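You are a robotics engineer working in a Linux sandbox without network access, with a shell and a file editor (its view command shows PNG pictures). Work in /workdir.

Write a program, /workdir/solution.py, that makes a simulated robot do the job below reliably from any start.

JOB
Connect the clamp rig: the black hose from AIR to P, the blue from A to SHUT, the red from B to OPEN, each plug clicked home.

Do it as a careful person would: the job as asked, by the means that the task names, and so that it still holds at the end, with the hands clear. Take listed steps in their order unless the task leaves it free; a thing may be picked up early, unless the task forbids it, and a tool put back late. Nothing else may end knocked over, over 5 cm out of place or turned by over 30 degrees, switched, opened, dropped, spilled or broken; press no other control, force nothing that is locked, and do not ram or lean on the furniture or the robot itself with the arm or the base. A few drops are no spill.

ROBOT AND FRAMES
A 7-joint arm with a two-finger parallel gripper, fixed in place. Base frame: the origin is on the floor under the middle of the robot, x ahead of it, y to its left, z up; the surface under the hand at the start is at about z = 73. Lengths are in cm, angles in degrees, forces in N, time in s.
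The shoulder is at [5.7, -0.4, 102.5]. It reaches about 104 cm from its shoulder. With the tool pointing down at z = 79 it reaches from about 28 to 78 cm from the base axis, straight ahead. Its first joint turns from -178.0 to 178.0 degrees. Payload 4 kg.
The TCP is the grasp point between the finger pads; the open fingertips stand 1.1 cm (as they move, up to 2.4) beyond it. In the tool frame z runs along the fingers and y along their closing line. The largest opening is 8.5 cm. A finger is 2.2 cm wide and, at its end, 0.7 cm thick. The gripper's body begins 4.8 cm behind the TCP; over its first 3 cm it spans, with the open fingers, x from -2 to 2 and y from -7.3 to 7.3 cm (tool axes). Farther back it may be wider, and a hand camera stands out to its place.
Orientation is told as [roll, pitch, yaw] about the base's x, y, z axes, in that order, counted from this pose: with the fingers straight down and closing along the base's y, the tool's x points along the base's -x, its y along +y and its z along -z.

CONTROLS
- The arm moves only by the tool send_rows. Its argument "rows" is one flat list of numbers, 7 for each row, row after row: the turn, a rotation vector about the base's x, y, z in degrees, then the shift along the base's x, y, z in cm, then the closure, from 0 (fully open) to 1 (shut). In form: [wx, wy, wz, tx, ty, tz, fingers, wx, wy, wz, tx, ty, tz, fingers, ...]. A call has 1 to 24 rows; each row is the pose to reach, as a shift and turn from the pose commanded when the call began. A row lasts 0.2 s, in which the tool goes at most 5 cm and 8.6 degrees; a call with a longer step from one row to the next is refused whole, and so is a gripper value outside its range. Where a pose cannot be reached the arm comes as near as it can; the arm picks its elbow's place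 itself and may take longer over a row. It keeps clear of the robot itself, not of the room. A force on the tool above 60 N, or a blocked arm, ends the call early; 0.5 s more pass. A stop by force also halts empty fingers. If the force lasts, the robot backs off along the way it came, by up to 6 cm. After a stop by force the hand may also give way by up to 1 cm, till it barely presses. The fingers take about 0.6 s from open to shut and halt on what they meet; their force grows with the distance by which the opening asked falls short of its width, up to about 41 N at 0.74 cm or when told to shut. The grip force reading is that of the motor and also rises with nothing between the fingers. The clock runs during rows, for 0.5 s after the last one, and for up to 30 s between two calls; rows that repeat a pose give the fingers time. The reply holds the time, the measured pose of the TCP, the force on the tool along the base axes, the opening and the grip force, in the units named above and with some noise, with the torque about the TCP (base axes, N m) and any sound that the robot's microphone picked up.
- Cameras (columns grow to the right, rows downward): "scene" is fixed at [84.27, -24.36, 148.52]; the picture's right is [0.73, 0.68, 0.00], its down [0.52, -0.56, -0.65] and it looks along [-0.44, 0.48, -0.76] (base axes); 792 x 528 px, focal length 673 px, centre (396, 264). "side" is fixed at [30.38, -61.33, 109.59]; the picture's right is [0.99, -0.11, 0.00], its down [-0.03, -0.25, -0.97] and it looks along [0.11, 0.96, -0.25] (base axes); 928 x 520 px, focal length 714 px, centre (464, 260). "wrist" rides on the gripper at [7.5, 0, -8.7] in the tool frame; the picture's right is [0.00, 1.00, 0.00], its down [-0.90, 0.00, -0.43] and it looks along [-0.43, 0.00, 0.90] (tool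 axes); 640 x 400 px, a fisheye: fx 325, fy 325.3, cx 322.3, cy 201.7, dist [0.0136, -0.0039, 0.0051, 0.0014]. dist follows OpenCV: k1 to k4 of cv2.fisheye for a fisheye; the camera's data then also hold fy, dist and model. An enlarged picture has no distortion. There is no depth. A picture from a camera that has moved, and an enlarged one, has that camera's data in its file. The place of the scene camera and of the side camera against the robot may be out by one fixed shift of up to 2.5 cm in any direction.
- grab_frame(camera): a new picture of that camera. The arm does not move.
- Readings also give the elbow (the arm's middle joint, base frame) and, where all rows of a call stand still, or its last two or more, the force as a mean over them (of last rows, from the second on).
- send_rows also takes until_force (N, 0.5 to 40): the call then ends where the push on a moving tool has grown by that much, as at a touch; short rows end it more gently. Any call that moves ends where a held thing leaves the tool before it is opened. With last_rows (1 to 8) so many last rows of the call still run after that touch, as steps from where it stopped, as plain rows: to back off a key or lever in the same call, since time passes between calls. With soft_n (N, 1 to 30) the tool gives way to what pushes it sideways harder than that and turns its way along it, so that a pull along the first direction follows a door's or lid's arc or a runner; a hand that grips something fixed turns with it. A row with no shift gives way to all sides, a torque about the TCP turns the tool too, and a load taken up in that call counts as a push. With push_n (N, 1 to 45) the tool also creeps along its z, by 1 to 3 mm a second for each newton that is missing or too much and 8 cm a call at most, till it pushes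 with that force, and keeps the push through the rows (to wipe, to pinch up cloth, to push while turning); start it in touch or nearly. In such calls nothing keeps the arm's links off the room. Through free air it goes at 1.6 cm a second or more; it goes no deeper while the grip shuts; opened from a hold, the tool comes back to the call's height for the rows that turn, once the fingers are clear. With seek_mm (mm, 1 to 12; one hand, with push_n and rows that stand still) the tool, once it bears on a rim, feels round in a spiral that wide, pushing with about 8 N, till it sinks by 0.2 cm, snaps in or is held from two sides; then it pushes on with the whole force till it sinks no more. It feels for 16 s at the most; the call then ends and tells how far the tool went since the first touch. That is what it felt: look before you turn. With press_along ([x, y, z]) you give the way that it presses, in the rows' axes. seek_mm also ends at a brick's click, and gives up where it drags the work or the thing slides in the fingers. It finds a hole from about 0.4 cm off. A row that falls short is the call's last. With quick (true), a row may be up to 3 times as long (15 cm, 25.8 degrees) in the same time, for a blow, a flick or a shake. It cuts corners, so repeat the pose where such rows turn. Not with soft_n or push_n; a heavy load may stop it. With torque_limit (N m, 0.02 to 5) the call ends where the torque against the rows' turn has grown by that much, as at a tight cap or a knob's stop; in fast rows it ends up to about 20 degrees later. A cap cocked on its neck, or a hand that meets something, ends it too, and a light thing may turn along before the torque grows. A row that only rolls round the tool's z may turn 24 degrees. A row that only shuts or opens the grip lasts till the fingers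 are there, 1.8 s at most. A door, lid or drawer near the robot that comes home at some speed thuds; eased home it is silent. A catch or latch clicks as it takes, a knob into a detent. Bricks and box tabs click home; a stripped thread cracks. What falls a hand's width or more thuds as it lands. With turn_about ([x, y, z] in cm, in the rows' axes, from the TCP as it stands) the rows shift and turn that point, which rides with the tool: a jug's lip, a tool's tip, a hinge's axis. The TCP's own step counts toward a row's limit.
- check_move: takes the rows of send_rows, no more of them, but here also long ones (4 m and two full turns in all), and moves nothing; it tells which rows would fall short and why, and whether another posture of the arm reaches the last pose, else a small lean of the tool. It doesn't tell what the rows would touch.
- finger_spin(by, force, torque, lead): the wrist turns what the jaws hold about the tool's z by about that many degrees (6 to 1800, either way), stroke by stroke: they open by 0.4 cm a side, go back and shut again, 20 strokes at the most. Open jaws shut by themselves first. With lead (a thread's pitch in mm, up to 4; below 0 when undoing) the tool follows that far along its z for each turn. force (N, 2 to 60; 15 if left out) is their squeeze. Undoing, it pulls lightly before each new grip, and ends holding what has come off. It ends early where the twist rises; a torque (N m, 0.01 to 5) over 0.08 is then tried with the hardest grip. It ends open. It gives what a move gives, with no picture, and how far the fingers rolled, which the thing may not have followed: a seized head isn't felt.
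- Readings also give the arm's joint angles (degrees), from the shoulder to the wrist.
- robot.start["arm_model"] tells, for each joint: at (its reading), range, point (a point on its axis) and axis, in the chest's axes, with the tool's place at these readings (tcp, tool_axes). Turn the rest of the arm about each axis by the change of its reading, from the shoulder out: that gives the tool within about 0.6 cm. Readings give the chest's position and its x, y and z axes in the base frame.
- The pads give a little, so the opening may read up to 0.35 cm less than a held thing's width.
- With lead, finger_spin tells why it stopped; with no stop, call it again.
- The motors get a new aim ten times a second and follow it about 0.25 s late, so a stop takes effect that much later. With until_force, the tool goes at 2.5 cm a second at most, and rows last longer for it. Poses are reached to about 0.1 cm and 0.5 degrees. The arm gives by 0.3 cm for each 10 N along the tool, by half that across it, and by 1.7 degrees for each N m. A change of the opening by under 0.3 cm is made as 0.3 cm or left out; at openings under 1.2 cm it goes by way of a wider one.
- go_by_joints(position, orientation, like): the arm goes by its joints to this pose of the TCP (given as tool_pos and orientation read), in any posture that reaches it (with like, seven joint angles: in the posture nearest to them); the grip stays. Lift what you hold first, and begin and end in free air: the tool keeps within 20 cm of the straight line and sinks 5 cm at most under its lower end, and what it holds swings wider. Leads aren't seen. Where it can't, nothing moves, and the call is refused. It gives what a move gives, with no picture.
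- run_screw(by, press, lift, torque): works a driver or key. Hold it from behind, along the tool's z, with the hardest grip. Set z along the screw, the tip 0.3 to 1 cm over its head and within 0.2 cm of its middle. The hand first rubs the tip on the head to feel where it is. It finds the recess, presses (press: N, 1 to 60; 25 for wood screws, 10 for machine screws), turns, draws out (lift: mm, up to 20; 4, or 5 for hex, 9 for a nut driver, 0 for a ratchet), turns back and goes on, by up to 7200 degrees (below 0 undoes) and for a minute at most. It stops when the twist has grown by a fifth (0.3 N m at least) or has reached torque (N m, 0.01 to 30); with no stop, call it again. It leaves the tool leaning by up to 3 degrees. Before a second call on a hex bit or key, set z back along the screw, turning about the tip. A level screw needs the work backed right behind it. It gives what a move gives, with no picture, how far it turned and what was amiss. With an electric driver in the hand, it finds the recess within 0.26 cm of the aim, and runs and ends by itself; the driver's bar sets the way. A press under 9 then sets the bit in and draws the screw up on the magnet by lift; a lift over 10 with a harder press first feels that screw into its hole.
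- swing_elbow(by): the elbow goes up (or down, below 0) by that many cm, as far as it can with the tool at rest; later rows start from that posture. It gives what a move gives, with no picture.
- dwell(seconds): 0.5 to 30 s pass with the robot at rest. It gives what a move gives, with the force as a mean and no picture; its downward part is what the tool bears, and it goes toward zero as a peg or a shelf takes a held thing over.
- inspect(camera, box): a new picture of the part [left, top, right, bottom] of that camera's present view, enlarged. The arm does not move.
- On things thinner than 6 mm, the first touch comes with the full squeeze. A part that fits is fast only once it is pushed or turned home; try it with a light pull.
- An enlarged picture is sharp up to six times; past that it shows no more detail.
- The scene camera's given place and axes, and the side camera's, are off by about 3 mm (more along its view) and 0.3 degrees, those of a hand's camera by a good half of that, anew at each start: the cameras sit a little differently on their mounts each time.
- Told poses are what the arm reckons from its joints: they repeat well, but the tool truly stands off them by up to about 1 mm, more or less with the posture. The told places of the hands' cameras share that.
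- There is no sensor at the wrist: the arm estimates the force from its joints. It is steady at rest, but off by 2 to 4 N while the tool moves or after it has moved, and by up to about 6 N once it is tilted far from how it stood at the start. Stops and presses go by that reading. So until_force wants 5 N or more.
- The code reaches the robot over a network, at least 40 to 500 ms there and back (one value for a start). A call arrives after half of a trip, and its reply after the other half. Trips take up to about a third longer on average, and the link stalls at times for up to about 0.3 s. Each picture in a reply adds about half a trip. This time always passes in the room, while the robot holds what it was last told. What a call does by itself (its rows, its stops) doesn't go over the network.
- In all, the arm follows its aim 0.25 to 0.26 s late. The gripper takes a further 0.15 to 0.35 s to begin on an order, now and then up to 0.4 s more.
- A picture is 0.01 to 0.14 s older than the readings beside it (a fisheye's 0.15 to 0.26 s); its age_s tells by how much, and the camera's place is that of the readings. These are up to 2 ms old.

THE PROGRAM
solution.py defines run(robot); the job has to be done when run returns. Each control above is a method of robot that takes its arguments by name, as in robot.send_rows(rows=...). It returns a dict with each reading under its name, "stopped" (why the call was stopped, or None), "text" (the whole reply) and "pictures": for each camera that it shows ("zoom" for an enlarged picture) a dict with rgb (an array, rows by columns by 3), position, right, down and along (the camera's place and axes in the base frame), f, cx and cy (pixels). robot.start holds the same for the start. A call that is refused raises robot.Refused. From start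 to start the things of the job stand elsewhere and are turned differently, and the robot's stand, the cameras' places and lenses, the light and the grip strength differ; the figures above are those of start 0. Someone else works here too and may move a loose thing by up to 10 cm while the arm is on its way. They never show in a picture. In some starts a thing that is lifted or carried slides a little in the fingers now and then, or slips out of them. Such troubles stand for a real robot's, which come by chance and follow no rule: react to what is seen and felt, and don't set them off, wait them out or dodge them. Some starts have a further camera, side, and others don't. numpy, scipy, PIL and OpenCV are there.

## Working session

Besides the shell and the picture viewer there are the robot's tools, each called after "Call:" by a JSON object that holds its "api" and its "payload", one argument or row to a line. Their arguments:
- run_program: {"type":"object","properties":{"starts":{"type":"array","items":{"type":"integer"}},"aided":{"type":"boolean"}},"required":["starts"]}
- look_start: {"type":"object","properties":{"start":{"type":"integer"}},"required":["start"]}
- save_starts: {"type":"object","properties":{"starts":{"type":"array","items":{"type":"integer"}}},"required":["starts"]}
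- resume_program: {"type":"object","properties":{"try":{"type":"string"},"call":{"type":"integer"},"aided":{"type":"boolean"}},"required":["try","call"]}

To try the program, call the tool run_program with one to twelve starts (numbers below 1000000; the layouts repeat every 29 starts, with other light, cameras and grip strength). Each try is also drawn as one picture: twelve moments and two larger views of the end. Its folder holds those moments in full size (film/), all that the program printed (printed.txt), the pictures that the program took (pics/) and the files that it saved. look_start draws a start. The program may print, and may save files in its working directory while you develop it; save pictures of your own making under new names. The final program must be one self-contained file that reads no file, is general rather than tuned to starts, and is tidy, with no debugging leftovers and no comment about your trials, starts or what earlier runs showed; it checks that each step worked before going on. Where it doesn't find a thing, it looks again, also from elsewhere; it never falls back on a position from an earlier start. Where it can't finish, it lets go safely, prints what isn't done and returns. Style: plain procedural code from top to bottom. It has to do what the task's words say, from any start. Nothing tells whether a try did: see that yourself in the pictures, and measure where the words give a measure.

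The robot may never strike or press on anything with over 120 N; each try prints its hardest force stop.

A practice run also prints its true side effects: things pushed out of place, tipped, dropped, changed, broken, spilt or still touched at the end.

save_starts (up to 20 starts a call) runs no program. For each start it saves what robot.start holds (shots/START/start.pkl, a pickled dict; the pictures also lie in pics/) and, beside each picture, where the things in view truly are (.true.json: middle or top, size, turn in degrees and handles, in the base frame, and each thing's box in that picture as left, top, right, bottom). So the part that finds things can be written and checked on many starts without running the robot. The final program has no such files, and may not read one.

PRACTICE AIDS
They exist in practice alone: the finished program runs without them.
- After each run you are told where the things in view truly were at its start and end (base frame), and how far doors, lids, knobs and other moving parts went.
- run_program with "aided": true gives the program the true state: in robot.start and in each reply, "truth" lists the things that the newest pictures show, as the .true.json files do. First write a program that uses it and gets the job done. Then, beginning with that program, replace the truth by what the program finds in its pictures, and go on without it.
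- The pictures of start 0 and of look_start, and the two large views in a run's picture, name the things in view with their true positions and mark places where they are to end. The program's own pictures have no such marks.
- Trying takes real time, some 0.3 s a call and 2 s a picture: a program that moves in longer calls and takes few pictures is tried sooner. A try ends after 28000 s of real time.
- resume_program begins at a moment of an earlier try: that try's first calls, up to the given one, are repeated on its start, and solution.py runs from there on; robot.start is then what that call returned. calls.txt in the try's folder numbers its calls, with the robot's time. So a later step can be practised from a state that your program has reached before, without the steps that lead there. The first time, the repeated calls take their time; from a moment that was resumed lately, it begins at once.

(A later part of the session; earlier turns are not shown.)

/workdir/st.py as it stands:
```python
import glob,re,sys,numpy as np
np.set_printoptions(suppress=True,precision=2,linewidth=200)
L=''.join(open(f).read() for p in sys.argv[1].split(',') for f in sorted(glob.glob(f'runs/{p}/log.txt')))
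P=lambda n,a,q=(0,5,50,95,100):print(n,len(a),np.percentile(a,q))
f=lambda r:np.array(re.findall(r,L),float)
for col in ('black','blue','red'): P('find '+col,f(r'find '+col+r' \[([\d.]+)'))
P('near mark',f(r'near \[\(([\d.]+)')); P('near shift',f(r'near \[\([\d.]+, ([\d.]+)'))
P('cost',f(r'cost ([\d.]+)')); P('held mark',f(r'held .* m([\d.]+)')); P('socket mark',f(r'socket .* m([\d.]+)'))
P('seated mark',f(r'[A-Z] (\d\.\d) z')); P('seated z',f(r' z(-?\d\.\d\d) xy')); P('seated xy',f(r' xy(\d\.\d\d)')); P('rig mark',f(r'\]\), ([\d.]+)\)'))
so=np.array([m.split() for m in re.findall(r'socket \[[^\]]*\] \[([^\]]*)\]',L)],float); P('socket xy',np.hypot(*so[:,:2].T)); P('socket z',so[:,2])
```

```bash
cd /workdir && cat src/a_head.py src/d_motion.py
```

```text
"""Connect the clamp rig: black hose AIR-P, blue hose A-SHUT, red hose B-OPEN.

For each of the six plugs in turn the robot finds the rig and the plug with its hand camera,
picks a grasp that also suits the push, looks at how the plug sits in the fingers and where the
socket is, and pushes until it clicks.  It then looks whether all plugs so far are still home.

Lengths are in cm, angles in degrees.  A pose is (position, 3x3 axes).  A plug is
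(centre of its body, unit axis towards its tip).
"""
import cv2
import numpy as np
from scipy import ndimage
from scipy.spatial.transform import Rotation

HOSES = [("black", "AIR", "P"), ("blue", "A", "SHUT"), ("red", "B", "OPEN")]
COLOURS = {socket: colour for colour, *ends in HOSES for socket in ends}
PARTNERS = {socket: other for _, *ends in HOSES for socket, other in zip(ends, ends[::-1])}
TABLE_Z = 73.0
UP = np.array([0.0, 0.0, 1.0])
TOOL_DOWN = np.diag([-1.0, 1.0, -1.0])
BEARINGS = np.arange(0, 360, 10.0)

# The rig in its own frame, whose origin lies on the table under the middle of the plate.
SOCKETS = {"AIR": (-9.97, -0.8, 6.0), "P": (-2.65, -5.1, 6.0), "A": (2.15, -5.1, 6.0),
           "SHUT": (-3.85, 5.15, 6.6), "B": (6.95, -5.1, 6.0), "OPEN": (5.15, 5.1, 6.6)}
PLATE = (-13.5, 13.5, -9.5, 9.5, 1.0)
BLOCKS = [(-4.9, 9.15, -6.85, -3.35, 4.5), (9.2, 11.7, -6.7, -3.7, 4.2), (11.7, 14.7, -6.9, -3.5, 4.5),
          (-12.2, -7.7, -2.6, 8.0, 4.5), (-11.9, -7.9, 3.2, 7.2, 7.3), (-5.25, 6.55, 3.2, 7.1, 5.2),
          (6.6, 10.0, 3.6, 6.6, 4.3), (11.3, 13.3, 3.1, 6.8, 4.6)]

# Turned parts, along their axes.  Faces: (place, radius, radius of what stands out of it, way it faces).
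# Rings: (place, radius).  Sides: (from, to, radius).
PLUG_FACES = [(2.5, 0.17, 0.0, 1), (1.3, 0.62, 0.29, 1), (-1.3, 0.59, 0.45, -1), (-2.0, 0.35, 0.3, -1)]
PLUG_RINGS = [(2.36, 0.29), (1.99, 0.29), (1.76, 0.29), (-1.2, 0.68), (-1.91, 0.45)]
PLUG_SIDES = [(2.0, 2.36, 0.29), (1.4, 1.76, 0.29), (-1.91, -1.3, 0.45)]
BODY_SIDE = (-1.2, 1.24, 0.68)
SOCKET_FACES = [(0.0, 0.36, 0.0, 1), (0.0, 0.425, 0.0, 1), (-0.04, 0.73, 0.0, 1)]
SOCKET_RINGS = [(0.0, 0.36), (0.0, 0.425), (-0.04, 0.73)]
SOCKET_SIDES = [(-0.8, -0.07, 0.75)]
PLUG_TIP, PLUG_FRONT, PLUG_FERRULE, PLUG_REAR = 2.5, 1.3, -1.7, -2.0
HOSE_LENGTH, LOOP_WIDTH, LOOP_CURL = 32.0, 6.6, 18.0

# The scores above which the pictures are taken to show a thing.
PLUG_MARK, NEAR_MARK, SEATED_MARK, HELD_MARK = 3.15, 2.6, 1.5, 4.5
RIG_MARK, SOCKET_MARK, WALL_MARK = 0.45, 0.25, 0.12

# The arm, and the hand as boxes (x, |y|, z ranges in the tool's frame); the fingers' y counts from their pads.
SHOULDER = np.array([6.0, 0.0, 102.5])
UPPER_ARM, FOREARM, WRIST_TO_TCP = 42.07, 31.4, 30.95
FINGER_BOXES = [(-1.1, 1.1, 0, 0.8, 1.5, 2.43), (-1.1, 1.1, 0, 1.3, -1.4, 1.5),
                (-1.4, 1.4, 0, 3.0, -3.4, -1.4), (-2.0, 2.0, 0, 4.2, -5.0, -3.4)]
BODY_BOXES = [(-2.0, 2.0, 0, 6.6, -10.4, -5.0), (-3.75, 3.75, 0, 3.75, -31.0, -10.4),
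              (-5.4, -3.1, 0, 1.7, -12.3, -8.3), (3.75, 9.8, 0, 2.2, -12.4, -8.5),
              (3.3, 7.7, 0, 4.3, -16.5, -14.2)]
PAD_CORNER = np.array([-1.1, 0.0, 2.43])
FULL_OPENING, GAP = 8.5, 2.7
TETHER_Z, HIGH_Z, CARRY_Z = TABLE_Z + 17, TABLE_Z + 28, TABLE_Z + 38
HOVER = 5.5
TOO_COSTLY = 13.0
MOST_TRIES = 11


# ---------------------------------------------------------------- geometry

def unit(v):
    return v / (np.linalg.norm(v, axis=-1, keepdims=True) + 1e-12)


def dot(a, b):
    return np.sum(a * b, axis=-1, keepdims=True)


def turn(vector):
    return Rotation.from_rotvec(vector, degrees=True).as_matrix()


def turn_between(axes, other):
    return Rotation.from_matrix(other @ np.swapaxes(axes, -1, -2)).as_rotvec(degrees=True)


def heading(angle):
    angle = np.radians(angle)
    return np.stack([np.cos(angle), np.sin(angle), np.zeros_like(angle)], -1)


def bearing(v):
    return np.degrees(np.arctan2(v[..., 1], v[..., 0]))


def wrap(angle):
    return (angle + 180) % 360 - 180


def angle_between(a, b):
    return np.degrees(np.arccos(np.clip(dot(unit(a), unit(b))[..., 0], -1, 1)))


def span(a, b):
    """The level distance between two places."""
    return np.linalg.norm(a[..., :2] - b[..., :2], axis=-1)


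def at_height(position, z):
    return position * [1, 1, 0] + z * UP


def across(axis):
    """Two unit vectors at right angles to the axis and to each other."""
    first = unit(np.cross(axis, UP if abs(axis[2]) < 0.8 else [1.0, 0, 0]))
    return first, np.cross(axis, first)


def ramp(x, low, high):
    return np.clip((x - low) / (high - low), 0, 1)


def lattice(*steps):
    return np.stack(np.meshgrid(*steps, indexing="ij"), -1)


def on_rig(rig, points):
    """Points of the rig's frame in the base frame; rig is (x, y, z, yaw)."""
    return rig[:3] + np.asarray(points, float) @ turn(rig[3] * UP).T


def maximise(score, spread, rounds=10, count=200):
    """Cross-entropy search round zero.  score rates rows of parameters."""
    rng = np.random.default_rng(0)
    best, mean, shape = np.zeros(len(spread)), np.zeros(len(spread)), np.diag(np.square(spread))
    for _ in range(rounds):
        tries = np.vstack([best, mean, rng.multivariate_normal(mean, shape, count)])
        marks = score(tries)
        elite = tries[np.argsort(-marks)[:count // 8]]
        best, steps = elite[0], elite - mean
        mean, shape = elite.mean(0), 0.2 * shape + 0.8 * steps.T @ steps / len(elite)
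    return best, marks.max()



# ---------------------------------------------------------------- moving and looking

def new_cell(robot):
    """What the program knows: the robot's last reply, its hand camera, the rig and the plugs that are home."""
    cell = {"robot": robot, "reply": robot.start, "closure": 0.0, "lens_shift": np.zeros(3),
            "rig": None, "wall": (UP, np.inf), "seated": set(), "landings": {}, "popped": False, "failed": []}
    position, axes = tool_pose(cell)
    cell["lens"] = view_of(robot.start["pictures"]["wrist"], 30)
    cell["mount"] = (cell["lens"]["eye"] - position) @ axes, cell["lens"]["axes"] @ axes
    return cell


def tool_pose(cell):
    axes = Rotation.from_euler("xyz", cell["reply"]["orientation"], degrees=True).as_matrix()
    return np.array(cell["reply"]["tool_pos"], float), axes @ TOOL_DOWN


def rows_from(start, poses, closure):
    rows, last = [], np.zeros(3)
    for position, axes in poses:
        short = turn_between(start[1], axes)
        last = min(short, short - 360 * unit(short), key=lambda vector: np.linalg.norm(vector - last))
        rows += [*last, *(position - start[0]), closure]
    return [float(value) for value in rows]


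def note(cell, reply):
    """Keep the robot's reply, and whether a plug that the fingers do not hold was heard to pop out."""
    cell["reply"] = reply
    cell["popped"] |= "pop" in reply.get("heard", "") and not has_plug(cell)


def move(cell, poses, step=4.0, rest=1, **limits):
    """Take the tool through the poses in rows of at most this length.  True if nothing stopped it."""
    path = [tool_pose(cell)]
    for pose in poses:
        last = path[-1]
        count = 1 + int(max(np.linalg.norm(pose[0] - last[0]) / step,
                            np.linalg.norm(turn_between(last[1], pose[1])) / min(8.0, 3 * step)))
        path += [blend(last, pose, (k + 1) / count) for k in range(count)]
    path += path[-1:] * rest
    for k in range(0, len(path) - 1, 22):
        rows = rows_from(path[k], path[k + 1:k + 23], cell["closure"])
        note(cell, cell["robot"].send_rows(rows=rows, **limits))
        if cell["reply"]["stopped"] or "out of reach" in cell["reply"]["text"]:
            return False
    return True


def shift(cell, vector, **options):
    position, axes = tool_pose(cell)
    return move(cell, [(position + vector, axes)], **options)


def set_opening(cell, opening):
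    cell["closure"] = 1 - opening / FULL_OPENING
    move(cell, [], rest=3)


def has_something(cell):
    return cell["closure"] == 1 and cell["reply"]["width"] > 0.2


def has_plug(cell):
    return has_something(cell) and abs(cell["reply"]["width"] - 2 * BODY_SIDE[2]) < 0.2


def elbow_is_up(cell):
    return cell["reply"]["elbow"][2] > SHOULDER[2]


def in_reach(cell, poses):
    return "every row is in reach" in cell["robot"].check_move(rows=rows_from(tool_pose(cell), poses, 0.0))["text"]


def by_joints(cell, pose, wind):
    """Go by the joints to an upright pose, with the elbow up and the last joint wound as told.  True if it did."""
    angles = Rotation.from_matrix(pose[1] @ TOOL_DOWN).as_euler("xyz", degrees=True)
    like = np.array([bearing(pose[0] - SHOULDER), 20, 0, 80, 0, 80, np.clip(180 - wind, -175, 175)])
    try:
        note(cell, cell["robot"].go_by_joints(position=pose[0].tolist(), orientation=angles.tolist(),
                                              like=like.tolist()))
    except cell["robot"].Refused:
        return False
    return not cell["reply"]["stopped"]


def rise(cell):
    """Draw the hand back and up, till it is upright and over everything."""
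    pose = tool_pose(cell)
    if pose[0][2] < HIGH_Z - 1 or pose[1][2, 2] > -0.99:
        high, near, _ = way_in(pose, -UP)
        if pose[0][2] < TETHER_Z and not move(cell, [near], step=2.0, rest=0):
            shift(cell, 5 * UP, step=2.0)
        if not move(cell, [high]):
            by_joints(cell, high, winding(high))


def travel(cell, pose, wind):
    """Go over everything to a high and upright pose.  True if the tool got there."""
    rise(cell)
    if by_joints(cell, pose, wind):
        return True
    start = tool_pose(cell)
    arc = wrap(bearing(pose[0] - SHOULDER) - bearing(start[0] - SHOULDER))
    return move(cell, orbit(SHOULDER, start, pose[0], arc, arc)) and by_joints(cell, pose, wind)


def look(cell, target, radius):
    """A view by the hand's camera, enlarged to show this radius round the target."""
    (position, axes), (place, aim) = tool_pose(cell), cell["mount"]
    lens = dict(cell["lens"], eye=position + axes @ place, axes=aim @ axes.T)
    distance, size = np.linalg.norm(target - lens["eye"]), np.array(lens["rgb"].shape[1::-1])
    half = max(int(lens["focal"][0] * np.arctan(radius / distance)), 54)
    if 2 * half < size[1]:
        middle = project(lens, target).clip(half, size - half).astype(int)
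        box = [*(middle - half).tolist(), *(middle + half).tolist()]
        view = view_of(cell["robot"].inspect(camera="wrist", box=box)["pictures"]["zoom"], distance)
    else:
        view = view_of(cell["robot"].grab_frame(camera="wrist")["pictures"]["wrist"], distance)
    axes = view["axes"].T @ aim
    view["tool"] = view["eye"] - axes @ place, axes
    view["eye"] = view["eye"] + axes @ cell["lens_shift"]
    return view


def survey(cell, middle, target, radius, aside):
    """Views of the target from three places high over middle, the outer two this far to either side."""
    out, (normal, distance) = bearing(middle - SHOULDER), cell["wall"]
    places = [within_reach(at_height(middle + ahead * heading(out) + left * heading(out + 90), HIGH_Z), 30, 62)
              for ahead, left in ((0, -aside), (0.55 * aside, 0), (0, aside))]
    if span(places[2], tool_pose(cell)[0]) < span(places[0], tool_pose(cell)[0]):
        places.reverse()
    views = []
    for place in places:
        pose = place - max(place @ normal + 16 - distance, 0) * normal, upright_tool(out - 180)
        if views:
            move(cell, [pose], rest=2)
        else:
            travel(cell, pose, winding(pose))
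            set_opening(cell, FULL_OPENING)
        views.append(look(cell, target, radius))
    return views
```

```bash
cd /workdir && cat src/e_job.py
```

```text
# ---------------------------------------------------------------- finding things

def rig_guesses(cell):
    """Places where the rig may be: where it was, then where the cameras show it with the arm here and there."""
    if cell["rig"] is not None:
        yield cell["rig"]
    for direction in (0, -45, 45, -90, 90):
        under = at_height(tool_pose(cell)[0], TABLE_Z)
        for camera in ("scene", "wrist"):
            picture = cell["robot"].grab_frame(camera=camera)["pictures"][camera]
            view = view_of(picture, 0.85 * np.linalg.norm(picture["position"] - under))
            rig, mark = search_rig([view], SHOULDER, 75)
            if mark > RIG_MARK and 25 < span(rig, SHOULDER) < 80:
                yield rig
        travel(cell, (at_height(SHOULDER + 32 * heading(direction), HIGH_Z), upright_tool(direction - 180)), 180)


def measure_rig(cell, rig):
    """Fix the rig's pose, and how far the hand's camera is off its told place, by views with the hand turned."""
    place, terms, seen = within_reach(at_height(rig[:3], HIGH_Z), 30, 62), [], []
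    for spin in (-110, 0, 110):
        move(cell, [(place, upright_tool(bearing(place - SHOULDER) - 180 + spin))], rest=2)
        view = look(cell, rig[:3] + 5 * UP, 13)
        terms.append(np.hstack([np.eye(3, 2), -view["tool"][1]]))
        seen.append(at_height(fit_rig([view], rig)[:3], rig[2] - TABLE_Z))
    x, y, *offset = np.linalg.lstsq(np.vstack(terms), np.hstack(seen), rcond=0.1)[0]
    cell["rig"] = np.array([x, y, TABLE_Z, rig[3]])
    cell["lens_shift"] += offset


def check_rig(cell):
    """Find the rig and see that the seated plugs are still there.  False if there is no rig."""
    for guess in rig_guesses(cell):
        middle = at_height(guess[:3], TABLE_Z + 5)
        views = survey(cell, middle, middle, 13, 16)
        rig, mark = search_rig(views, middle, 12)
        if mark < RIG_MARK:
            continue
        if cell["rig"] is None or span(rig, cell["rig"]) > 0.6 or abs(wrap(rig[3] - cell["rig"][3])) > 3:
            measure_rig(cell, fit_rig(views, np.array([rig[0], rig[1], TABLE_Z, rig[3]])))
        doubtful = {socket for socket in cell["seated"] if not shows_seated(cell, views, socket)}
        if doubtful:
            views += survey(cell, middle - 5 * heading(bearing(middle - SHOULDER)), middle, 13, 23)
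            cell["seated"] -= {socket for socket in doubtful if not shows_seated(cell, views, socket)}
        cell["popped"] = False
        return True
    return False


def shows_seated(cell, views, socket):
    """Whether the views show the right plug home in the socket.  After a pop, less doubt is allowed."""
    offset, mark = fit_seated(views, COLOURS[socket], seated_plug(cell["rig"], socket))
    return mark > SEATED_MARK and np.hypot(*offset[:2]) < 0.4 and offset[2] < (0.2 if cell["popped"] else 0.55)


def scene_view(cell):
    """The fixed camera's first picture, with the camera shifted till the rig shows where it is."""
    picture = cell["robot"].start["pictures"]["scene"]
    view = view_of(picture, np.linalg.norm(picture["position"] - cell["rig"][:3]))
    seen, mark = search_rig([view], cell["rig"], 6)
    if mark > RIG_MARK and np.linalg.norm((cell["rig"] - seen)[:3]) < 4:
        view["eye"] += (cell["rig"] - seen)[:3]
    return view


def plug_guesses(cell, colour, known):
    """Places where a free plug may be: by its hose's seated end, where wide pictures show the like, on the rig."""
    middle, reach = (at_height(known[0][0], TABLE_Z + 3), HOSE_LENGTH) if known else (cell["rig"][:3] + 3 * UP, 64)
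    if known:
        yield middle
    for back in (0, 14):
        views, tried = survey(cell, middle - back * heading(bearing(middle - SHOULDER)), middle, 90, 14), []
        for view in views:
            keep_to_table(view, colour, cell["rig"])
        for place, _ in guess_plugs(views, colour, middle, reach, 2.5):
            if len(tried) < 3 and 20 < span(place, SHOULDER) < 80 and all(span(place, old) > 8 for old in tried):
                if span(place, cell["rig"]) > 18:
                    wall = find_wall(views + [scene_view(cell)], place, bearing(place - cell["rig"][:3]))
                    cell["wall"] = wall or cell["wall"]
                tried.append(place)
                yield place
    yield from middle + 9 * heading(np.arange(0, 360, 90) + 25 * len(cell["failed"]))


def find_free_plugs(cell, socket):
    """The free plugs of the hose that belongs in this socket, and the views that show them."""
    middle, colour, known = cell["rig"][:3], COLOURS[socket], seated_ends(cell, socket)
    for place in plug_guesses(cell, colour, known):
        if span(place, middle) < 18:
            views = survey(cell, place, place, 11, 22)
        else:
            views = survey(cell, place + 10 * heading(bearing(middle - place)), place, 11, 14)
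        if plugs := find_plugs(views, colour, place, 12, known):
            return plugs, views
    return [], []


# ---------------------------------------------------------------- handling a plug

def take(cell, colour, option):
    """From high over a plug, go down, close on it and lift it a little.  True if the fingers have it."""
    plug, (_, near, _) = option["plug"], fetch_path(option)
    set_opening(cell, GAP)
    if not move(cell, [near], step=3.0, rest=2):
        return False
    (centre, _), mark = refit_plug(look(cell, plug[0], 4), colour, plug)
    if mark < NEAR_MARK:
        return False
    pose = holding((centre, plug[1]), option["side"], option["hold"])
    if not move(cell, [blend(tool_pose(cell), pose, 0.8)], step=0.5, rest=0, until_force=12):
        return False
    if not move(cell, [pose], step=0.2, until_force=8):
        if np.linalg.norm(tool_pose(cell)[0] - pose[0]) > 0.5:
            return False
        shift(cell, 0.15 * UP)
    set_opening(cell, 0)
    return has_something(cell) and move(cell, [(pose[0] + 1.5 * UP, pose[1]), near], step=1.5, rest=0)


def let_go(cell):
    set_opening(cell, GAP)
    rise(cell)


def put_down(cell, socket, option):
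    """Set the plug down, if the fingers hold it, where it is easy to take again; then let go."""
    position, axes = tool_pose(cell)
    if has_something(cell):
        if anchors := seated_ends(cell, socket):
            costs = landing_costs(cell, PARTNERS[socket]) + abs(wrap(BEARINGS - bearing(position - anchors[0][0]))) / 60
            spot = standing_plug(cell["rig"], PARTNERS[socket], BEARINGS[costs.argmin()])[0] - PLUG_TIP * UP
            lifted, upright = at_height(position, TETHER_Z), upright_tool(twist(axes))
            move(cell, [(lifted, axes), (lifted, upright), (at_height(spot, TETHER_Z), upright)], step=2.0)
        else:
            spot = resting_place(cell, option["plug"], option["others"])
            if span(spot, position) > 16 or position[2] > TABLE_Z + 12:
                pose = at_height(spot, CARRY_Z), fetch_path(option)[0][1]
                move(cell, [(at_height(position, CARRY_Z), axes)], step=3.0)
                travel(cell, pose, winding(pose))
            else:
                move(cell, [(at_height(position + spot - option["plug"][0], position[2]), axes)], step=1.5)
        (position, axes), (centre, axis) = tool_pose(cell), option["hold"]
        lowest = position[2] + axes[2] @ centre + min(PLUG_TIP * axes[2] @ axis, -BODY_SIDE[2])
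        shift(cell, (spot[2] + 3.5 - lowest) * UP, step=2.0)
        shift(cell, -3.2 * UP, step=0.4, until_force=6)
    let_go(cell)


def relocate(cell, socket, plugs, views):
    """Take a plug, or its hose, in whatever way the hand can, and set it down in a better place."""
    options = shifting_options(cell, socket, plugs, views)
    if options:
        option = min(options, key=lambda option: wary_cost(cell, option))
        high = fetch_path(option)[0]
        if not (travel(cell, high, winding(high)) and take(cell, COLOURS[socket], option)):
            cell["failed"].append(option)
        put_down(cell, socket, option)


def look_at_hold(cell, colour, hold):
    """How the plug now sits in the fingers, or None if it does not."""
    position, axes = tool_pose(cell)
    hold, mark = fit_held(look(cell, position + axes @ (hold[0] + 0.3 * hold[1]), 3), colour, hold)
    return hold if mark > HELD_MARK and has_plug(cell) else None


def easiest_lean(cell, socket, hold, lean):
    """The lean near the planned one that best suits the way in which the plug is held, or None."""
    changes = np.arange(-30, 31, 5.0)
    costs = push_cost(cell, socket, hold, lean + changes, [3]) + abs(changes) / 5
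    return lean + changes[costs.argmin()] if costs.min() < TOO_COSTLY else None


def push_home(cell, mouth):
    """Push the plug firmly in from the socket's mouth, feeling round if it is on the rim.  True if it clicks."""
    resting, has_felt, clicked = cell["reply"]["force"][2], False, False
    move(cell, [(mouth[0] - 0.8 * UP, mouth[1])], step=0.25, rest=0, until_force=10)
    for _ in range(20):
        push, depth = cell["reply"]["force"][2] - resting, mouth[0][2] - tool_pose(cell)[0][2]
        clicked |= "snap" in cell["reply"].get("heard", "")
        firm = 16 if clicked else 28 if depth > 0.5 else 12
        if push > 9 and depth < 0.45 and not has_felt:
            move(cell, [], rest=2, push_n=22, seek_mm=4, press_along=(-UP).tolist())
            has_felt = True
        elif push > firm or depth > 2.2 or not has_plug(cell) or not shift(cell, -0.3 * UP, rest=0):
            break
    for _ in range(2):
        shift(cell, max(cell["reply"]["force"][2] - resting - 3, 0) / 30 * UP)
    return clicked


def line_up(cell, socket, hold, lean):
    """Bring the plug upright over the socket, looking from two heights.  Gives the socket's top and the hold."""
    top = expected = on_rig(cell["rig"], SOCKETS[socket])
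    camera_over_tip = PLUG_TIP + (hold[0] - cell["mount"][0]) @ hold[1]
    height, pitch = max(1.1, 4.2 - camera_over_tip), angle_between(hold[1], UP)
    higher = height + np.interp(pitch, [60, 72], [4.4, 1.5])
    if not move(cell, [over_socket(top, higher, lean, hold)], step=1.2, rest=3):
        return None, None
    upper = look(cell, top, 2.5)
    for _ in range(3):
        aim = over_socket(top, height, lean, hold)
        if not move(cell, [aim], step=1.0, rest=3):
            return None, None
        top, mark = fit_socket([upper, look(cell, top, 2.5)], expected)
        hold = look_at_hold(cell, COLOURS[socket], hold)
        if hold is None or mark < SOCKET_MARK:
            return None, None
        better = over_socket(top, height, lean, hold)
        if np.linalg.norm(better[0] - aim[0]) < 0.6 and np.linalg.norm(turn_between(aim[1], better[1])) < 4:
            break
    return top, hold


def seat(cell, socket, hold, lean):
    """From over the socket, push the plug home; where it will not go, aim nearer or farther.  True if it clicks."""
    for aside in (0, 0.25, -0.25, 0.5, -0.5):
        hold = look_at_hold(cell, COLOURS[socket], hold)
        if hold is None or (lean := easiest_lean(cell, socket, hold, lean)) is None:
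            return False
        top, hold = line_up(cell, socket, hold, lean)
        if top is None:
            return False
        top = top + aside * heading(lean)
        if not move(cell, [over_socket(top, 0.6, lean, hold)], step=0.6, rest=2):
            return False
        if push_home(cell, over_socket(top, 0, lean, hold)):
            return True
        shift(cell, 5 * UP, step=0.6, rest=2)
    return False


def get_ready(cell, socket, option):
    """Go high over the plug.  True if the arm can reach all that the option asks for."""
    (high, near, grasp), delivery = fetch_path(option), delivery_path(cell, socket, option)
    delivery.append((delivery[-1][0] - (HOVER + 1.5) * UP, delivery[-1][1]))
    if seated_ends(cell, socket):
        return travel(cell, high, option["wind"]) and in_reach(cell, [near, grasp, near] + delivery)
    return (travel(cell, delivery[0], winding(delivery[0])) and in_reach(cell, delivery[1:])
            and travel(cell, high, option["wind"]) and in_reach(cell, [near, grasp]))


def deliver(cell, socket, option):
    """Carry the plug that was just taken till it hovers over the socket.  True if it got there."""
    lifted, *way, hover = delivery_path(cell, socket, option)
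    if seated_ends(cell, socket):
        way.insert(0, lifted)
    elif not (move(cell, fetch_path(option)[:1], step=3.0) and by_joints(cell, lifted, winding(lifted))):
        return False
    return (has_plug(cell) and move(cell, way, step=3.5) and elbow_is_up(cell)
            and move(cell, [hover], step=2.0, rest=3) and elbow_is_up(cell))


def carry_out(cell, socket, options):
    """Take a plug and push it into the socket by the best option in reach.  False if none is worth trying."""
    while options:
        option = min(options, key=lambda option: wary_cost(cell, option))
        if wary_cost(cell, option) > TOO_COSTLY:
            break
        cell["failed"].append(option)
        if get_ready(cell, socket, option):
            if (take(cell, COLOURS[socket], option) and deliver(cell, socket, option)
                    and seat(cell, socket, option["hold"], option["lean"])):
                cell["seated"].add(socket)
                cell["landings"][socket] = option["landing"]
                cell["failed"].clear()
                let_go(cell)
            else:
                put_down(cell, socket, option)
            return True
    cell["failed"] = [option for option in cell["failed"] if np.isnan(option["lean"])]
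    return False


def reseat(cell, socket):
    """Draw a plug and push it home again, turned so that the free end of its hose comes to stand elsewhere."""
    landing = cell["landings"][socket]
    plugs = [seated_plug(cell["rig"], socket), standing_plug(cell["rig"], socket, landing)]
    cell["seated"].remove(socket)
    options = [option for option in grasp_options(cell, socket, plugs, []) if option["plug"] is plugs[0]]
    for option in options:
        option["cost"] += 2 * ramp(abs(wrap(option["landing"] - landing)), 40, 0)
    carry_out(cell, socket, options)
    cell["popped"] |= socket not in cell["seated"]
    cell["seated"].add(socket)


def connect(cell, socket):
    """One try at getting a free plug of the right hose home in the socket."""
    plugs, views = find_free_plugs(cell, socket)
    if not plugs and seated_ends(cell, socket):
        reseat(cell, PARTNERS[socket])
    elif not carry_out(cell, socket, grasp_options(cell, socket, plugs, views)):
        relocate(cell, socket, plugs, views)


# ---------------------------------------------------------------- the job

def run(robot):
    cell = new_cell(robot)
    tries = dict.fromkeys(COLOURS, 0)
    try:
        while check_rig(cell):
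            left = [socket for socket in COLOURS if socket not in cell["seated"]]
            if not left or tries[left[0]] == MOST_TRIES:
                break
            socket = left[0]
            tries[socket] += 1
            if tries[socket] % 4 == 0 and seated_ends(cell, socket):
                reseat(cell, PARTNERS[socket])
            else:
                connect(cell, socket)
    except robot.Refused as refusal:
        print(f"The robot refused a call: {refusal}")
        let_go(cell)
    shift(cell, 8 * UP)
    missing = [f"{colour} plug in {socket}" for socket, colour in COLOURS.items() if socket not in cell["seated"]]
    print("Not done: " + ", ".join(missing) if missing else "All six plugs are clicked home.")
```

```bash
cd /workdir && cat src/z_dev.py && python3 st.py "031_*" && cat runs/031_start253/log.txt | cut -c1-260 | tail -50
```

```text
# ================= DEV LOGGING (not in the final program)
import time as _time
np.set_printoptions(suppress=True, linewidth=200)
_D = {"calls": 0, "pics": 0, "t": 0, "truth": {}, "all": {}, "cell": None, "cpu": _time.process_time()}
def _desc(pl):
    c, a = pl; return f"{(c+0.25*a).round(2)} y{wrap(bearing(a)-90):.0f} t{angle_between(a,-UP):.0f}"
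import pickle as _pickle
def _log(*a):
    with open("log.txt", "a") as f: print(f"[{_D['calls']} p{_D['pics']} {_D['t']:.0f}s]", *a, file=f)
def _case(kind, views, **kw):
    cell = _D["cell"]
    with open("cases.pkl", "ab") as f:
        _pickle.dump(dict(kw, kind=kind, views=[(v["k"], v["scale"], v["eye"].copy(), v["tool"]) for v in views], rig=cell["rig"], seated=set(cell["seated"]), truth=list(_D["all"].values())), f)
def _true(colour, near):
    ts = [t for t in _D["truth"].get("list", []) if t["name"] == colour + " plug"]
    if not ts: return ""
    t = min(ts, key=lambda t: np.linalg.norm(np.array(t["centre"]) - near))
    return f"| true {t['centre']} y{t.get('yaw')} t{t.get('tilt')}"
class _Proxy:
    def __init__(self, robot): self._r = robot; self.start = robot.start; self.Refused = robot.Refused
    def __getattr__(self, name):
        def call(**kw):
            try: r = getattr(self._r, name)(**kw)
            except self.Refused as e: _log("REFUSED", name, str(e)[:200], kw if name == "go_by_joints" else ""); raise
            _D["calls"] += 1; _D["pics"] += len(r.get("pictures") or {})
            _D["t"] = r.get("time_s", _D["t"])
            if r.get("truth") and r.get("pictures"): _D["truth"]["list"] = r["truth"]; _D["all"][_D["pics"] % 3] = r["truth"]
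            if name == "check_move" and "every row is in reach" not in r["text"]: _log("CHECK", r["text"][:260].replace("\n", " "))
            elif name == "go_by_joints":
                if r["stopped"] or abs(np.array(r["joint angles"]) - kw["like"])[[0, 2, 4, 6]].max() > 20: _log("JOINTS", r["stopped"], r["joint angles"], np.rint(kw["like"]))
            elif name == "send_rows" and (r["stopped"] or "out of reach" in r["text"]):
                _log("STOP", (r["stopped"] or "out of reach")[:90], r["tool_pos"], r["force"], r["joint angles"])
            if kw.get("seek_mm"): _log("  seek", [l for l in r["text"].split("\n") if "tool went" in l], r.get("heard"), r["width"])
            if r.get("heard") and r["heard"] != "snap": _log("HEARD", r["heard"])
            return r
        return call
def _wrap(name, after):
    f = globals()[name]
    def g(*a, **k):
        r = f(*a, **k); after(r, *a, **k); return r
    globals()[name] = g
def _hold(h): return f"{h[0].round(2)} a{np.degrees(np.arctan2(h[1][0],h[1][2])):.1f} s{np.degrees(h[1][1]):.1f}"
def _loc(p):
    rig = _D["cell"]["rig"]; return ((p - rig[:3]) @ turn(rig[3] * UP)).round(1)
def _q(cell): return f"q{np.rint(cell['reply']['joint angles']).astype(int)}"
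_marks = []; _INJECT = False
_wrap("take", lambda *a: _D.update(injected=False))
_wrap("look", lambda r, *a: r.update(k=_D["pics"]))
_wrap("guess_plugs", lambda r, v, colour, middle, reach, height, *a: _case("wide", v, colour=colour, middle=middle) if reach > 20 else None)
_wrap("new_cell", lambda r, *a: _D.update(cell=r))
_wrap("fit_plug", lambda r, *a: (_marks.append(round(float(r[1]), 2)), _D.update(fit=r)))
_wrap("refit_plug", lambda r, v, colour, plug: (_marks.append((round(float(r[1]), 2), round(float(np.linalg.norm(r[0][0] - plug[0])), 2))), _case("near", [v], colour=colour, plug=plug, found=r)))
_wrap("find_wall", lambda r, *a: _log("wall", r and (round(float(bearing(r[0]))), round(float(r[1]), 1))))
_wrap("search_rig", lambda r, v, *a: _D.update(rigmark=(r[0].round(2), round(float(r[1]), 2))))
_wrap("fit_rig", lambda r, *a: _log("fit_rig", r.round(2), [(t["centre"], t["yaw"]) for t in _D["truth"].get("list", []) if "rig" in t["name"]]))
_seen = []
_wrap("measure_rig", lambda r, c, *a: _log("measure", c["rig"].round(2), c["lens_shift"].round(2)))
_f0 = shows_seated
def shows_seated(cell, views, socket):
    colour, expected = COLOURS[socket], seated_plug(cell["rig"], socket)
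    _case("seated", views, socket=socket); r = _f0(cell, views, socket); off, mark = _D["seat"]
    _seen.append(f"{socket} {mark:.1f} z{off[2]:.2f} xy{np.hypot(*off[:2]):.2f}{'' if r else ' NO'};"); return r
_wrap("fit_seated", lambda r, *a: _D.update(seat=r))
def _rig(r, cell): _log("check_rig", _D.get("rigmark"), *sorted(_seen)); _seen.clear()
_wrap("check_rig", _rig)
def _found(r, views, colour, *a):
    _case("find", views, colour=colour, args=a, found=r)
    _log("find", colour, sorted(_marks[-12:])[::-1][:6], *[f"\n      {_desc(p)} loc{_loc(p[0])} {_true(colour, p[0])}" for p in r]); _marks.clear()
_wrap("find_plugs", _found)
def _take(r, cell, colour, o):
    rig = cell["rig"]
    _log("take", r, f"cost {o['cost']:.1f} {_hold(o['hold'])} side{(o['side'] @ turn(rig[3]*UP)).round(1)} L{wrap(o['lean']-rig[3]):.0f} w{o.get('wind',0):.0f} spin{o.get('spin',0):.0f} arc{o.get('arc',0):.0f} land{wrap(o.get('landing',0)-rig[3]):.0f}",
         "near", _marks[-1:], "width", cell["reply"]["width"], cell["reply"]["finger_force"], _q(cell), _true(colour, o["plug"][0])); _marks.clear()
_wrap("take", _take)
def _held(r, view, colour, e):
    _case("held", [view], colour=colour, expected=e, found=r)
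    p, R = view["tool"]; q = (p + R @ r[0][0], R @ r[0][1]); _log("  held", _hold(r[0]), f"m{r[1]:.1f}", _desc(q), _true(colour, q[0]))
_wrap("fit_held", _held)
_wrap("fit_socket", lambda r, v, top: _case("socket", v, top=top, found=r) or _log("  socket", r[0].round(2), (r[0] - top).round(2), "loc", ((r[0] - _D["cell"]["rig"][:3]) @ turn(_D["cell"]["rig"][3] * UP)).round(2), f"m{r[1]:.2f}"))
_f1 = push_home
def push_home(cell, mouth):
    tr = []; f = globals()["move"]
    def m(c, *a, **k):
        r = f(c, *a, **k); tr.append((round(float(mouth[0][2] - c["reply"]["tool_pos"][2]), 2), c["reply"]["force"][2])); return r
    if _INJECT and not _D.get("injected"):
        _D["injected"] = True; _D["n"] = _D.get("n", 0) + 1; off = (0.25 + 0.05 * (_D["n"] % 4)) * heading(137.0 * _D["n"] + 10 * cell["rig"][3])
        mouth = (mouth[0] + off, mouth[1]); move(cell, [(mouth[0] + 0.6 * UP, mouth[1])], step=0.6, rest=2); _log("  INJECT", off.round(2))
    f0 = cell["reply"]["force"]; globals()["move"] = m; r = _f1(cell, mouth); globals()["move"] = f
    _log("  push", r, f0, tr, cell["reply"]["force"], _q(cell)); return r
_wrap("easiest_lean", lambda r, c, s, h, lean, *a: _log("  line_up", r, "from", lean) if r != lean else None)
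_wrap("put_down", lambda r, *a: _log("put_down"))
_wrap("relocate", lambda r, *a: _log("relocate"))
_wrap("connect", lambda r, cell, socket, *a: _log("== connect", socket, socket in cell["seated"], f"cpu {_time.process_time()-_D['cpu']:.0f}"))
_wrap("reseat", lambda r, cell, socket: _log("== reseat", socket, cell["popped"]))
_RESEAT = False
if _RESEAT:
    _f2 = connect; _done = set()
    def connect(cell, socket):
        if seated_ends(cell, socket) and socket not in _done: _done.add(socket); reseat(cell, PARTNERS[socket])
        else: _f2(cell, socket)
_run = run
def run(robot):
    p = _Proxy(robot)
    if robot.start["time_s"] > 0:
        a = p.grab_frame(camera="scene"); b = p.grab_frame(camera="wrist")
        p.start = dict(p.dwell(seconds=0.5), pictures={"scene": a["pictures"]["scene"], "wrist": b["pictures"]["wrist"]})
        _wrap("new_cell", lambda r, *a: r.update(seated=set(COLOURS), landings=dict.fromkeys(COLOURS, 45.0)))
    _run(p)
find black 28 [0.   2.32 4.12 4.53 4.8 ]
find blue 27 [3.47 3.86 4.72 5.36 5.39]
find red 26 [3.46 3.56 4.62 4.94 5.16]
near mark 79 [3.84 3.91 4.88 5.37 5.6 ]
near shift 79 [0.   0.02 0.07 0.13 0.17]
cost 79 [ 0.5   0.89  3.8   8.73 12.2 ]
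held mark 144 [ 6.7  7.2  8.7  9.9 10.4]
socket mark 72 [0.47 0.5  0.57 0.65 0.68]
seated mark 266 [2.6  3.42 4.6  5.2  5.3 ]
seated z 266 [-0.09 -0.03  0.04  0.18  0.39]
seated xy 266 [0.   0.03 0.08 0.14 0.25]
rig mark 91 [0.57 0.61 0.68 0.72 0.73]
socket xy 72 [0.01 0.02 0.07 0.12 0.16]
socket z 72 [-0.07 -0.04  0.03  0.08  0.12]
[87 p26 168s]   held [-0.57  0.05  2.29] a36.1 s-0.5 m7.2 [55.8  22.07 86.65] y17 t3 | true [55.8, 22.1, 86.6] y141.0 t3
[91 p28 173s]   socket [55.9  21.89 79.06] [-0.03  0.01  0.06] loc [-2.68 -5.12  6.06] m0.49
[92 p29 173s]   held [-0.55  0.06  2.26] a35.8 s-0.3 m7.3 [55.93 21.74 82.4 ] y64 t0 | true [55.9, 21.9, 82.4] y141.0 t0
[101 p29 184s]   push True [-0.8, -1.7, -1.7] [(0.49, 4.8), (0.71, 7.0), (0.82, 11.7), (0.87, 15.0), (1.33, 13.6), (1.33, 18.4), (1.33, 8.4), (1.33, 5.4)] [-1.9, -3.6, 5.4] q[  0  57  -9  70 -27  71 -53]
[104 p29 190s] == connect P True cpu 13
[111 p32 202s] check_rig (array([ 61.66,  22.42,  72.96, 302.35]), 0.67) AIR 4.4 z0.16 xy0.12; P 3.7 z0.15 xy0.07;
[112 p32 203s] JOINTS None [42.4, 46.1, 20.8, 44.7, -14.7, 91.1, -5.9] [ 35.  20.   0.  80.   0.  80. -13.]
[118 p35 208s] wall (136, 31.8)
[125 p38 217s] find blue [4.24, 4.24, 4.24, 4.2, 4.2, 4.2] 
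      [32.16 38.91 73.7 ] y137 t89 loc[-29.9 -15.8   0.7] | true [32.1, 39.0, 73.7] y137.0 t90 
      [35.28 35.91 73.78] y144 t94 loc[-25.7 -14.7   0.8] | true [35.3, 35.9, 73.9] y149.0 t98
[136 p39 245s] take True cost 4.1 [-0.64  0.    2.13] a57.0 s0.0 side[-0.   0.1  1. ] L-12 w357 spin56 arc0 land-85 near [(4.84, 0.05)] width 1.36 26.8 q[  58   65   18   52  -11  102 -170] | true [35.3, 35.9, 73.9] y149.0 t98
[141 p40 258s]   held [-0.6   0.05  2.22] a59.0 s0.4 m8.0 [58.48 17.83 86.7 ] y-173 t2 | true [58.5, 17.8, 86.7] y168.0 t4
[145 p42 263s]   socket [58.42 17.82 79.08] [-0.09 -0.    0.08] loc [ 2.1  -5.18  6.08] m0.50
[146 p43 263s]   held [-0.58  0.07  2.2 ] a59.0 s0.0 m8.2 [58.44 17.69 84.31] y-74 t0 | true [58.5, 17.7, 84.3] y168.0 t2
[155 p43 274s]   push True [1.3, -2.7, -1.1] [(0.48, 5.1), (0.73, 7.4), (0.8, 11.1), (0.89, 14.4), (1.32, 12.7), (1.33, 18.1), (1.31, 9.1), (1.31, 4.2)] [-1.8, -1.9, 4.2] q[ -6  69   5  62 -53  91 -40]
[158 p43 280s] == connect A True cpu 21
[165 p46 292s] check_rig (array([ 61.67,  22.45,  72.88, 302.52]), 0.66) A 4.0 z0.17 xy0.10; AIR 4.4 z0.12 xy0.11; P 3.8 z0.15 xy0.05;
[166 p46 294s] JOINTS None [48.9, 42.4, 20.7, 51.8, -13.6, 87.4, -14.1] [ 40.  20.   0.  80.   0.  80. -22.]
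[172 p49 300s] find blue [3.47, 3.47, 0.82, 0.79, 0.67, 0.59] 
      [55.4  12.47 75.35] y-31 t11 loc[  5.  -10.6   2.6] | true [55.3, 12.5, 75.2] y170.0 t10
[181 p50 325s] take True cost 5.2 [-0.47  0.    1.93] a33.0 s0.0 side[ 0.3 -0.9 -0.2] L168 w324 spin241 arc183 land16 near [(4.71, 0.14)] width 1.41 27.0 q[-54  59 -56 127 -30  -6 -78] | true [55.3, 12.5, 75.2] y170.0 t10
[185 p51 337s]   held [-0.47  0.06  2.05] a34.5 s0.8 m8.8 [63.98 28.44 87.27] y-4 t2 | true [63.8, 28.4, 87.3] y50.0 t2
[189 p53 342s]   socket [64.02 28.36 79.61] [ 0.09 -0.03  0.01] loc [-3.78  5.21  6.61] m0.58
[190 p54 342s]   held [-0.48  0.06  2.07] a35.1 s0.8 m8.7 [63.94 28.33 82.98] y39 t1 | true [63.8, 28.4, 83.0] y50.0 t0
[200 p54 353s]   push True [0.0, 2.1, 0.4] [(0.39, 5.1), (0.59, 6.4), (0.67, 9.6), (0.74, 12.8), (1.22, 11.3), (1.22, 14.8), (1.22, 19.2), (1.22, 12.7), (1.21, 8.4)] [0.0, 5.0, 8.4] q[ 36  72 -22  36  52  94  57]
[203 p54 358s] == connect SHUT True cpu 25
[210 p57 369s] check_rig (array([ 61.71,  22.44,  72.85, 302.3 ]), 0.64) A 3.6 z0.21 xy0.07; AIR 4.5 z0.18 xy0.14; P 3.7 z0.14 xy0.08; SHUT 4.2 z0.12 xy0.06;
[217 p60 376s] wall (135, 33.4)
[224 p63 384s] find red [4.29, 4.29, 4.29, 4.28, 4.23, 4.23] 
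      [26.86 44.1  73.54] y150 t89 loc[-37.1 -17.5   0.5] | true [26.9, 44.2, 73.7] y151.0 t90 
      [30.56 41.96 73.68] y157 t96 loc[-33.4 -15.5   0.7] | true [30.5, 42.0, 73.9] y163.0 t98
[235 p64 413s] take True cost 5.7 [-0.53  0.    2.16] a63.0 s0.0 side[-0.1  0.1  1. ] L-22 w353 spin33 arc0 land-95 near [(4.43, 0.11)] width 1.36 26.7 q[  66   64   12   50   -6  100 -170] | true [30.5, 42.0, 73.9] y163.0 t98
[240 p65 425s]   held [-0.4   0.06  2.04] a64.1 s-0.1 m8.1 [61.14 13.56 86.72] y-174 t1 | true [61.2, 13.6, 86.7] y155.0 t2
[244 p67 430s]   socket [60.98 13.72 79.07] [-0.11 -0.05  0.07] loc [ 6.93 -5.22  6.07] m0.50
[245 p68 430s]   held [-0.39  0.06  2.03] a64.1 s-0.1 m8.4 [61.15 13.7  85.35] y8 t0 | true [61.2, 13.8, 85.3] y155.0 t0
[254 p68 442s]   push True [1.2, -3.7, -1.0] [(0.44, 4.8), (0.68, 5.7), (0.77, 9.4), (0.9, 12.4), (1.1, 14.4), (1.14, 18.0), (1.13, 10.6), (1.13, 5.1)] [-2.1, -1.3, 5.1] q[-10  71   9  63 -62  93 -38]
[257 p68 448s] == connect B True cpu 33
[264 p71 459s] check_rig (array([ 61.71,  22.46,  72.83, 302.5 ]), 0.63) A 3.5 z0.17 xy0.04; AIR 4.4 z0.21 xy0.14; B 3.4 z0.39 xy0.09; P 3.5 z0.13 xy0.07; SHUT 4.1 z0.12 xy0.07;
[265 p71 462s] JOINTS None [43.0, 44.9, 21.1, 47.0, -14.7, 90.1, -13.8] [ 35.  20.   0.  80.   0.  80. -21.]
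[271 p74 468s] find red [3.58, 3.58, 1.82, 1.29, 1.27, 0.86] 
      [57.45  7.71 75.31] y-55 t7 loc[ 10.1 -11.5   2.6] | true [57.3, 7.8, 75.2] y166.0 t6
[280 p75 492s] take True cost 5.6 [-0.45  0.    1.96] a39.0 s0.0 side[ 0.3 -0.9 -0.1] L-12 w317 spin60 arc164 land-167 near [(4.79, 0.12)] width 1.41 26.8 q[-60  61 -56 124 -36  -3 -64] | true [57.3, 7.8, 75.2] y166.0 t6
[283 p76 499s]   held [-0.5   0.05  2.12] a39.8 s0.1 m8.4 [68.67 20.76 87.29] y-152 t0 | true [68.7, 20.8, 87.3] y-134.0 t1
[283 p76 499s]   line_up 285.0 from 290.0
[287 p78 504s]   socket [68.64 20.76 79.63] [-0.08 -0.01  0.03] loc [5.11 5.02 6.63] m0.52
[288 p79 504s]   held [-0.49  0.06  2.12] a40.0 s0.1 m8.4 [68.76 20.73 83.02] y-17 t0 | true [68.8, 20.8, 83.0] y-139.0 t1
[298 p79 516s]   push True [1.2, -2.9, -1.6] [(0.44, 3.7), (0.67, 5.3), (0.75, 8.6), (0.81, 12.2), (0.89, 14.2), (1.28, 12.8), (1.29, 16.5), (1.28, 10.3), (1.28, 6.3)] [-3.1, -2.9, 6.3] q[ -6  70 -19  43 -22  79 -71]
[301 p79 521s] == connect OPEN True cpu 38
[308 p82 534s] check_rig (array([ 61.71,  22.5 ,  72.8 , 301.89]), 0.6) A 3.7 z0.22 xy0.06; AIR 4.1 z0.16 xy0.14; B 2.6 z0.35 xy0.04; OPEN 3.9 z0.22 xy0.13; P 3.4 z0.17 xy0.09; SHUT 4.0 z0.04 xy0.11;
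```

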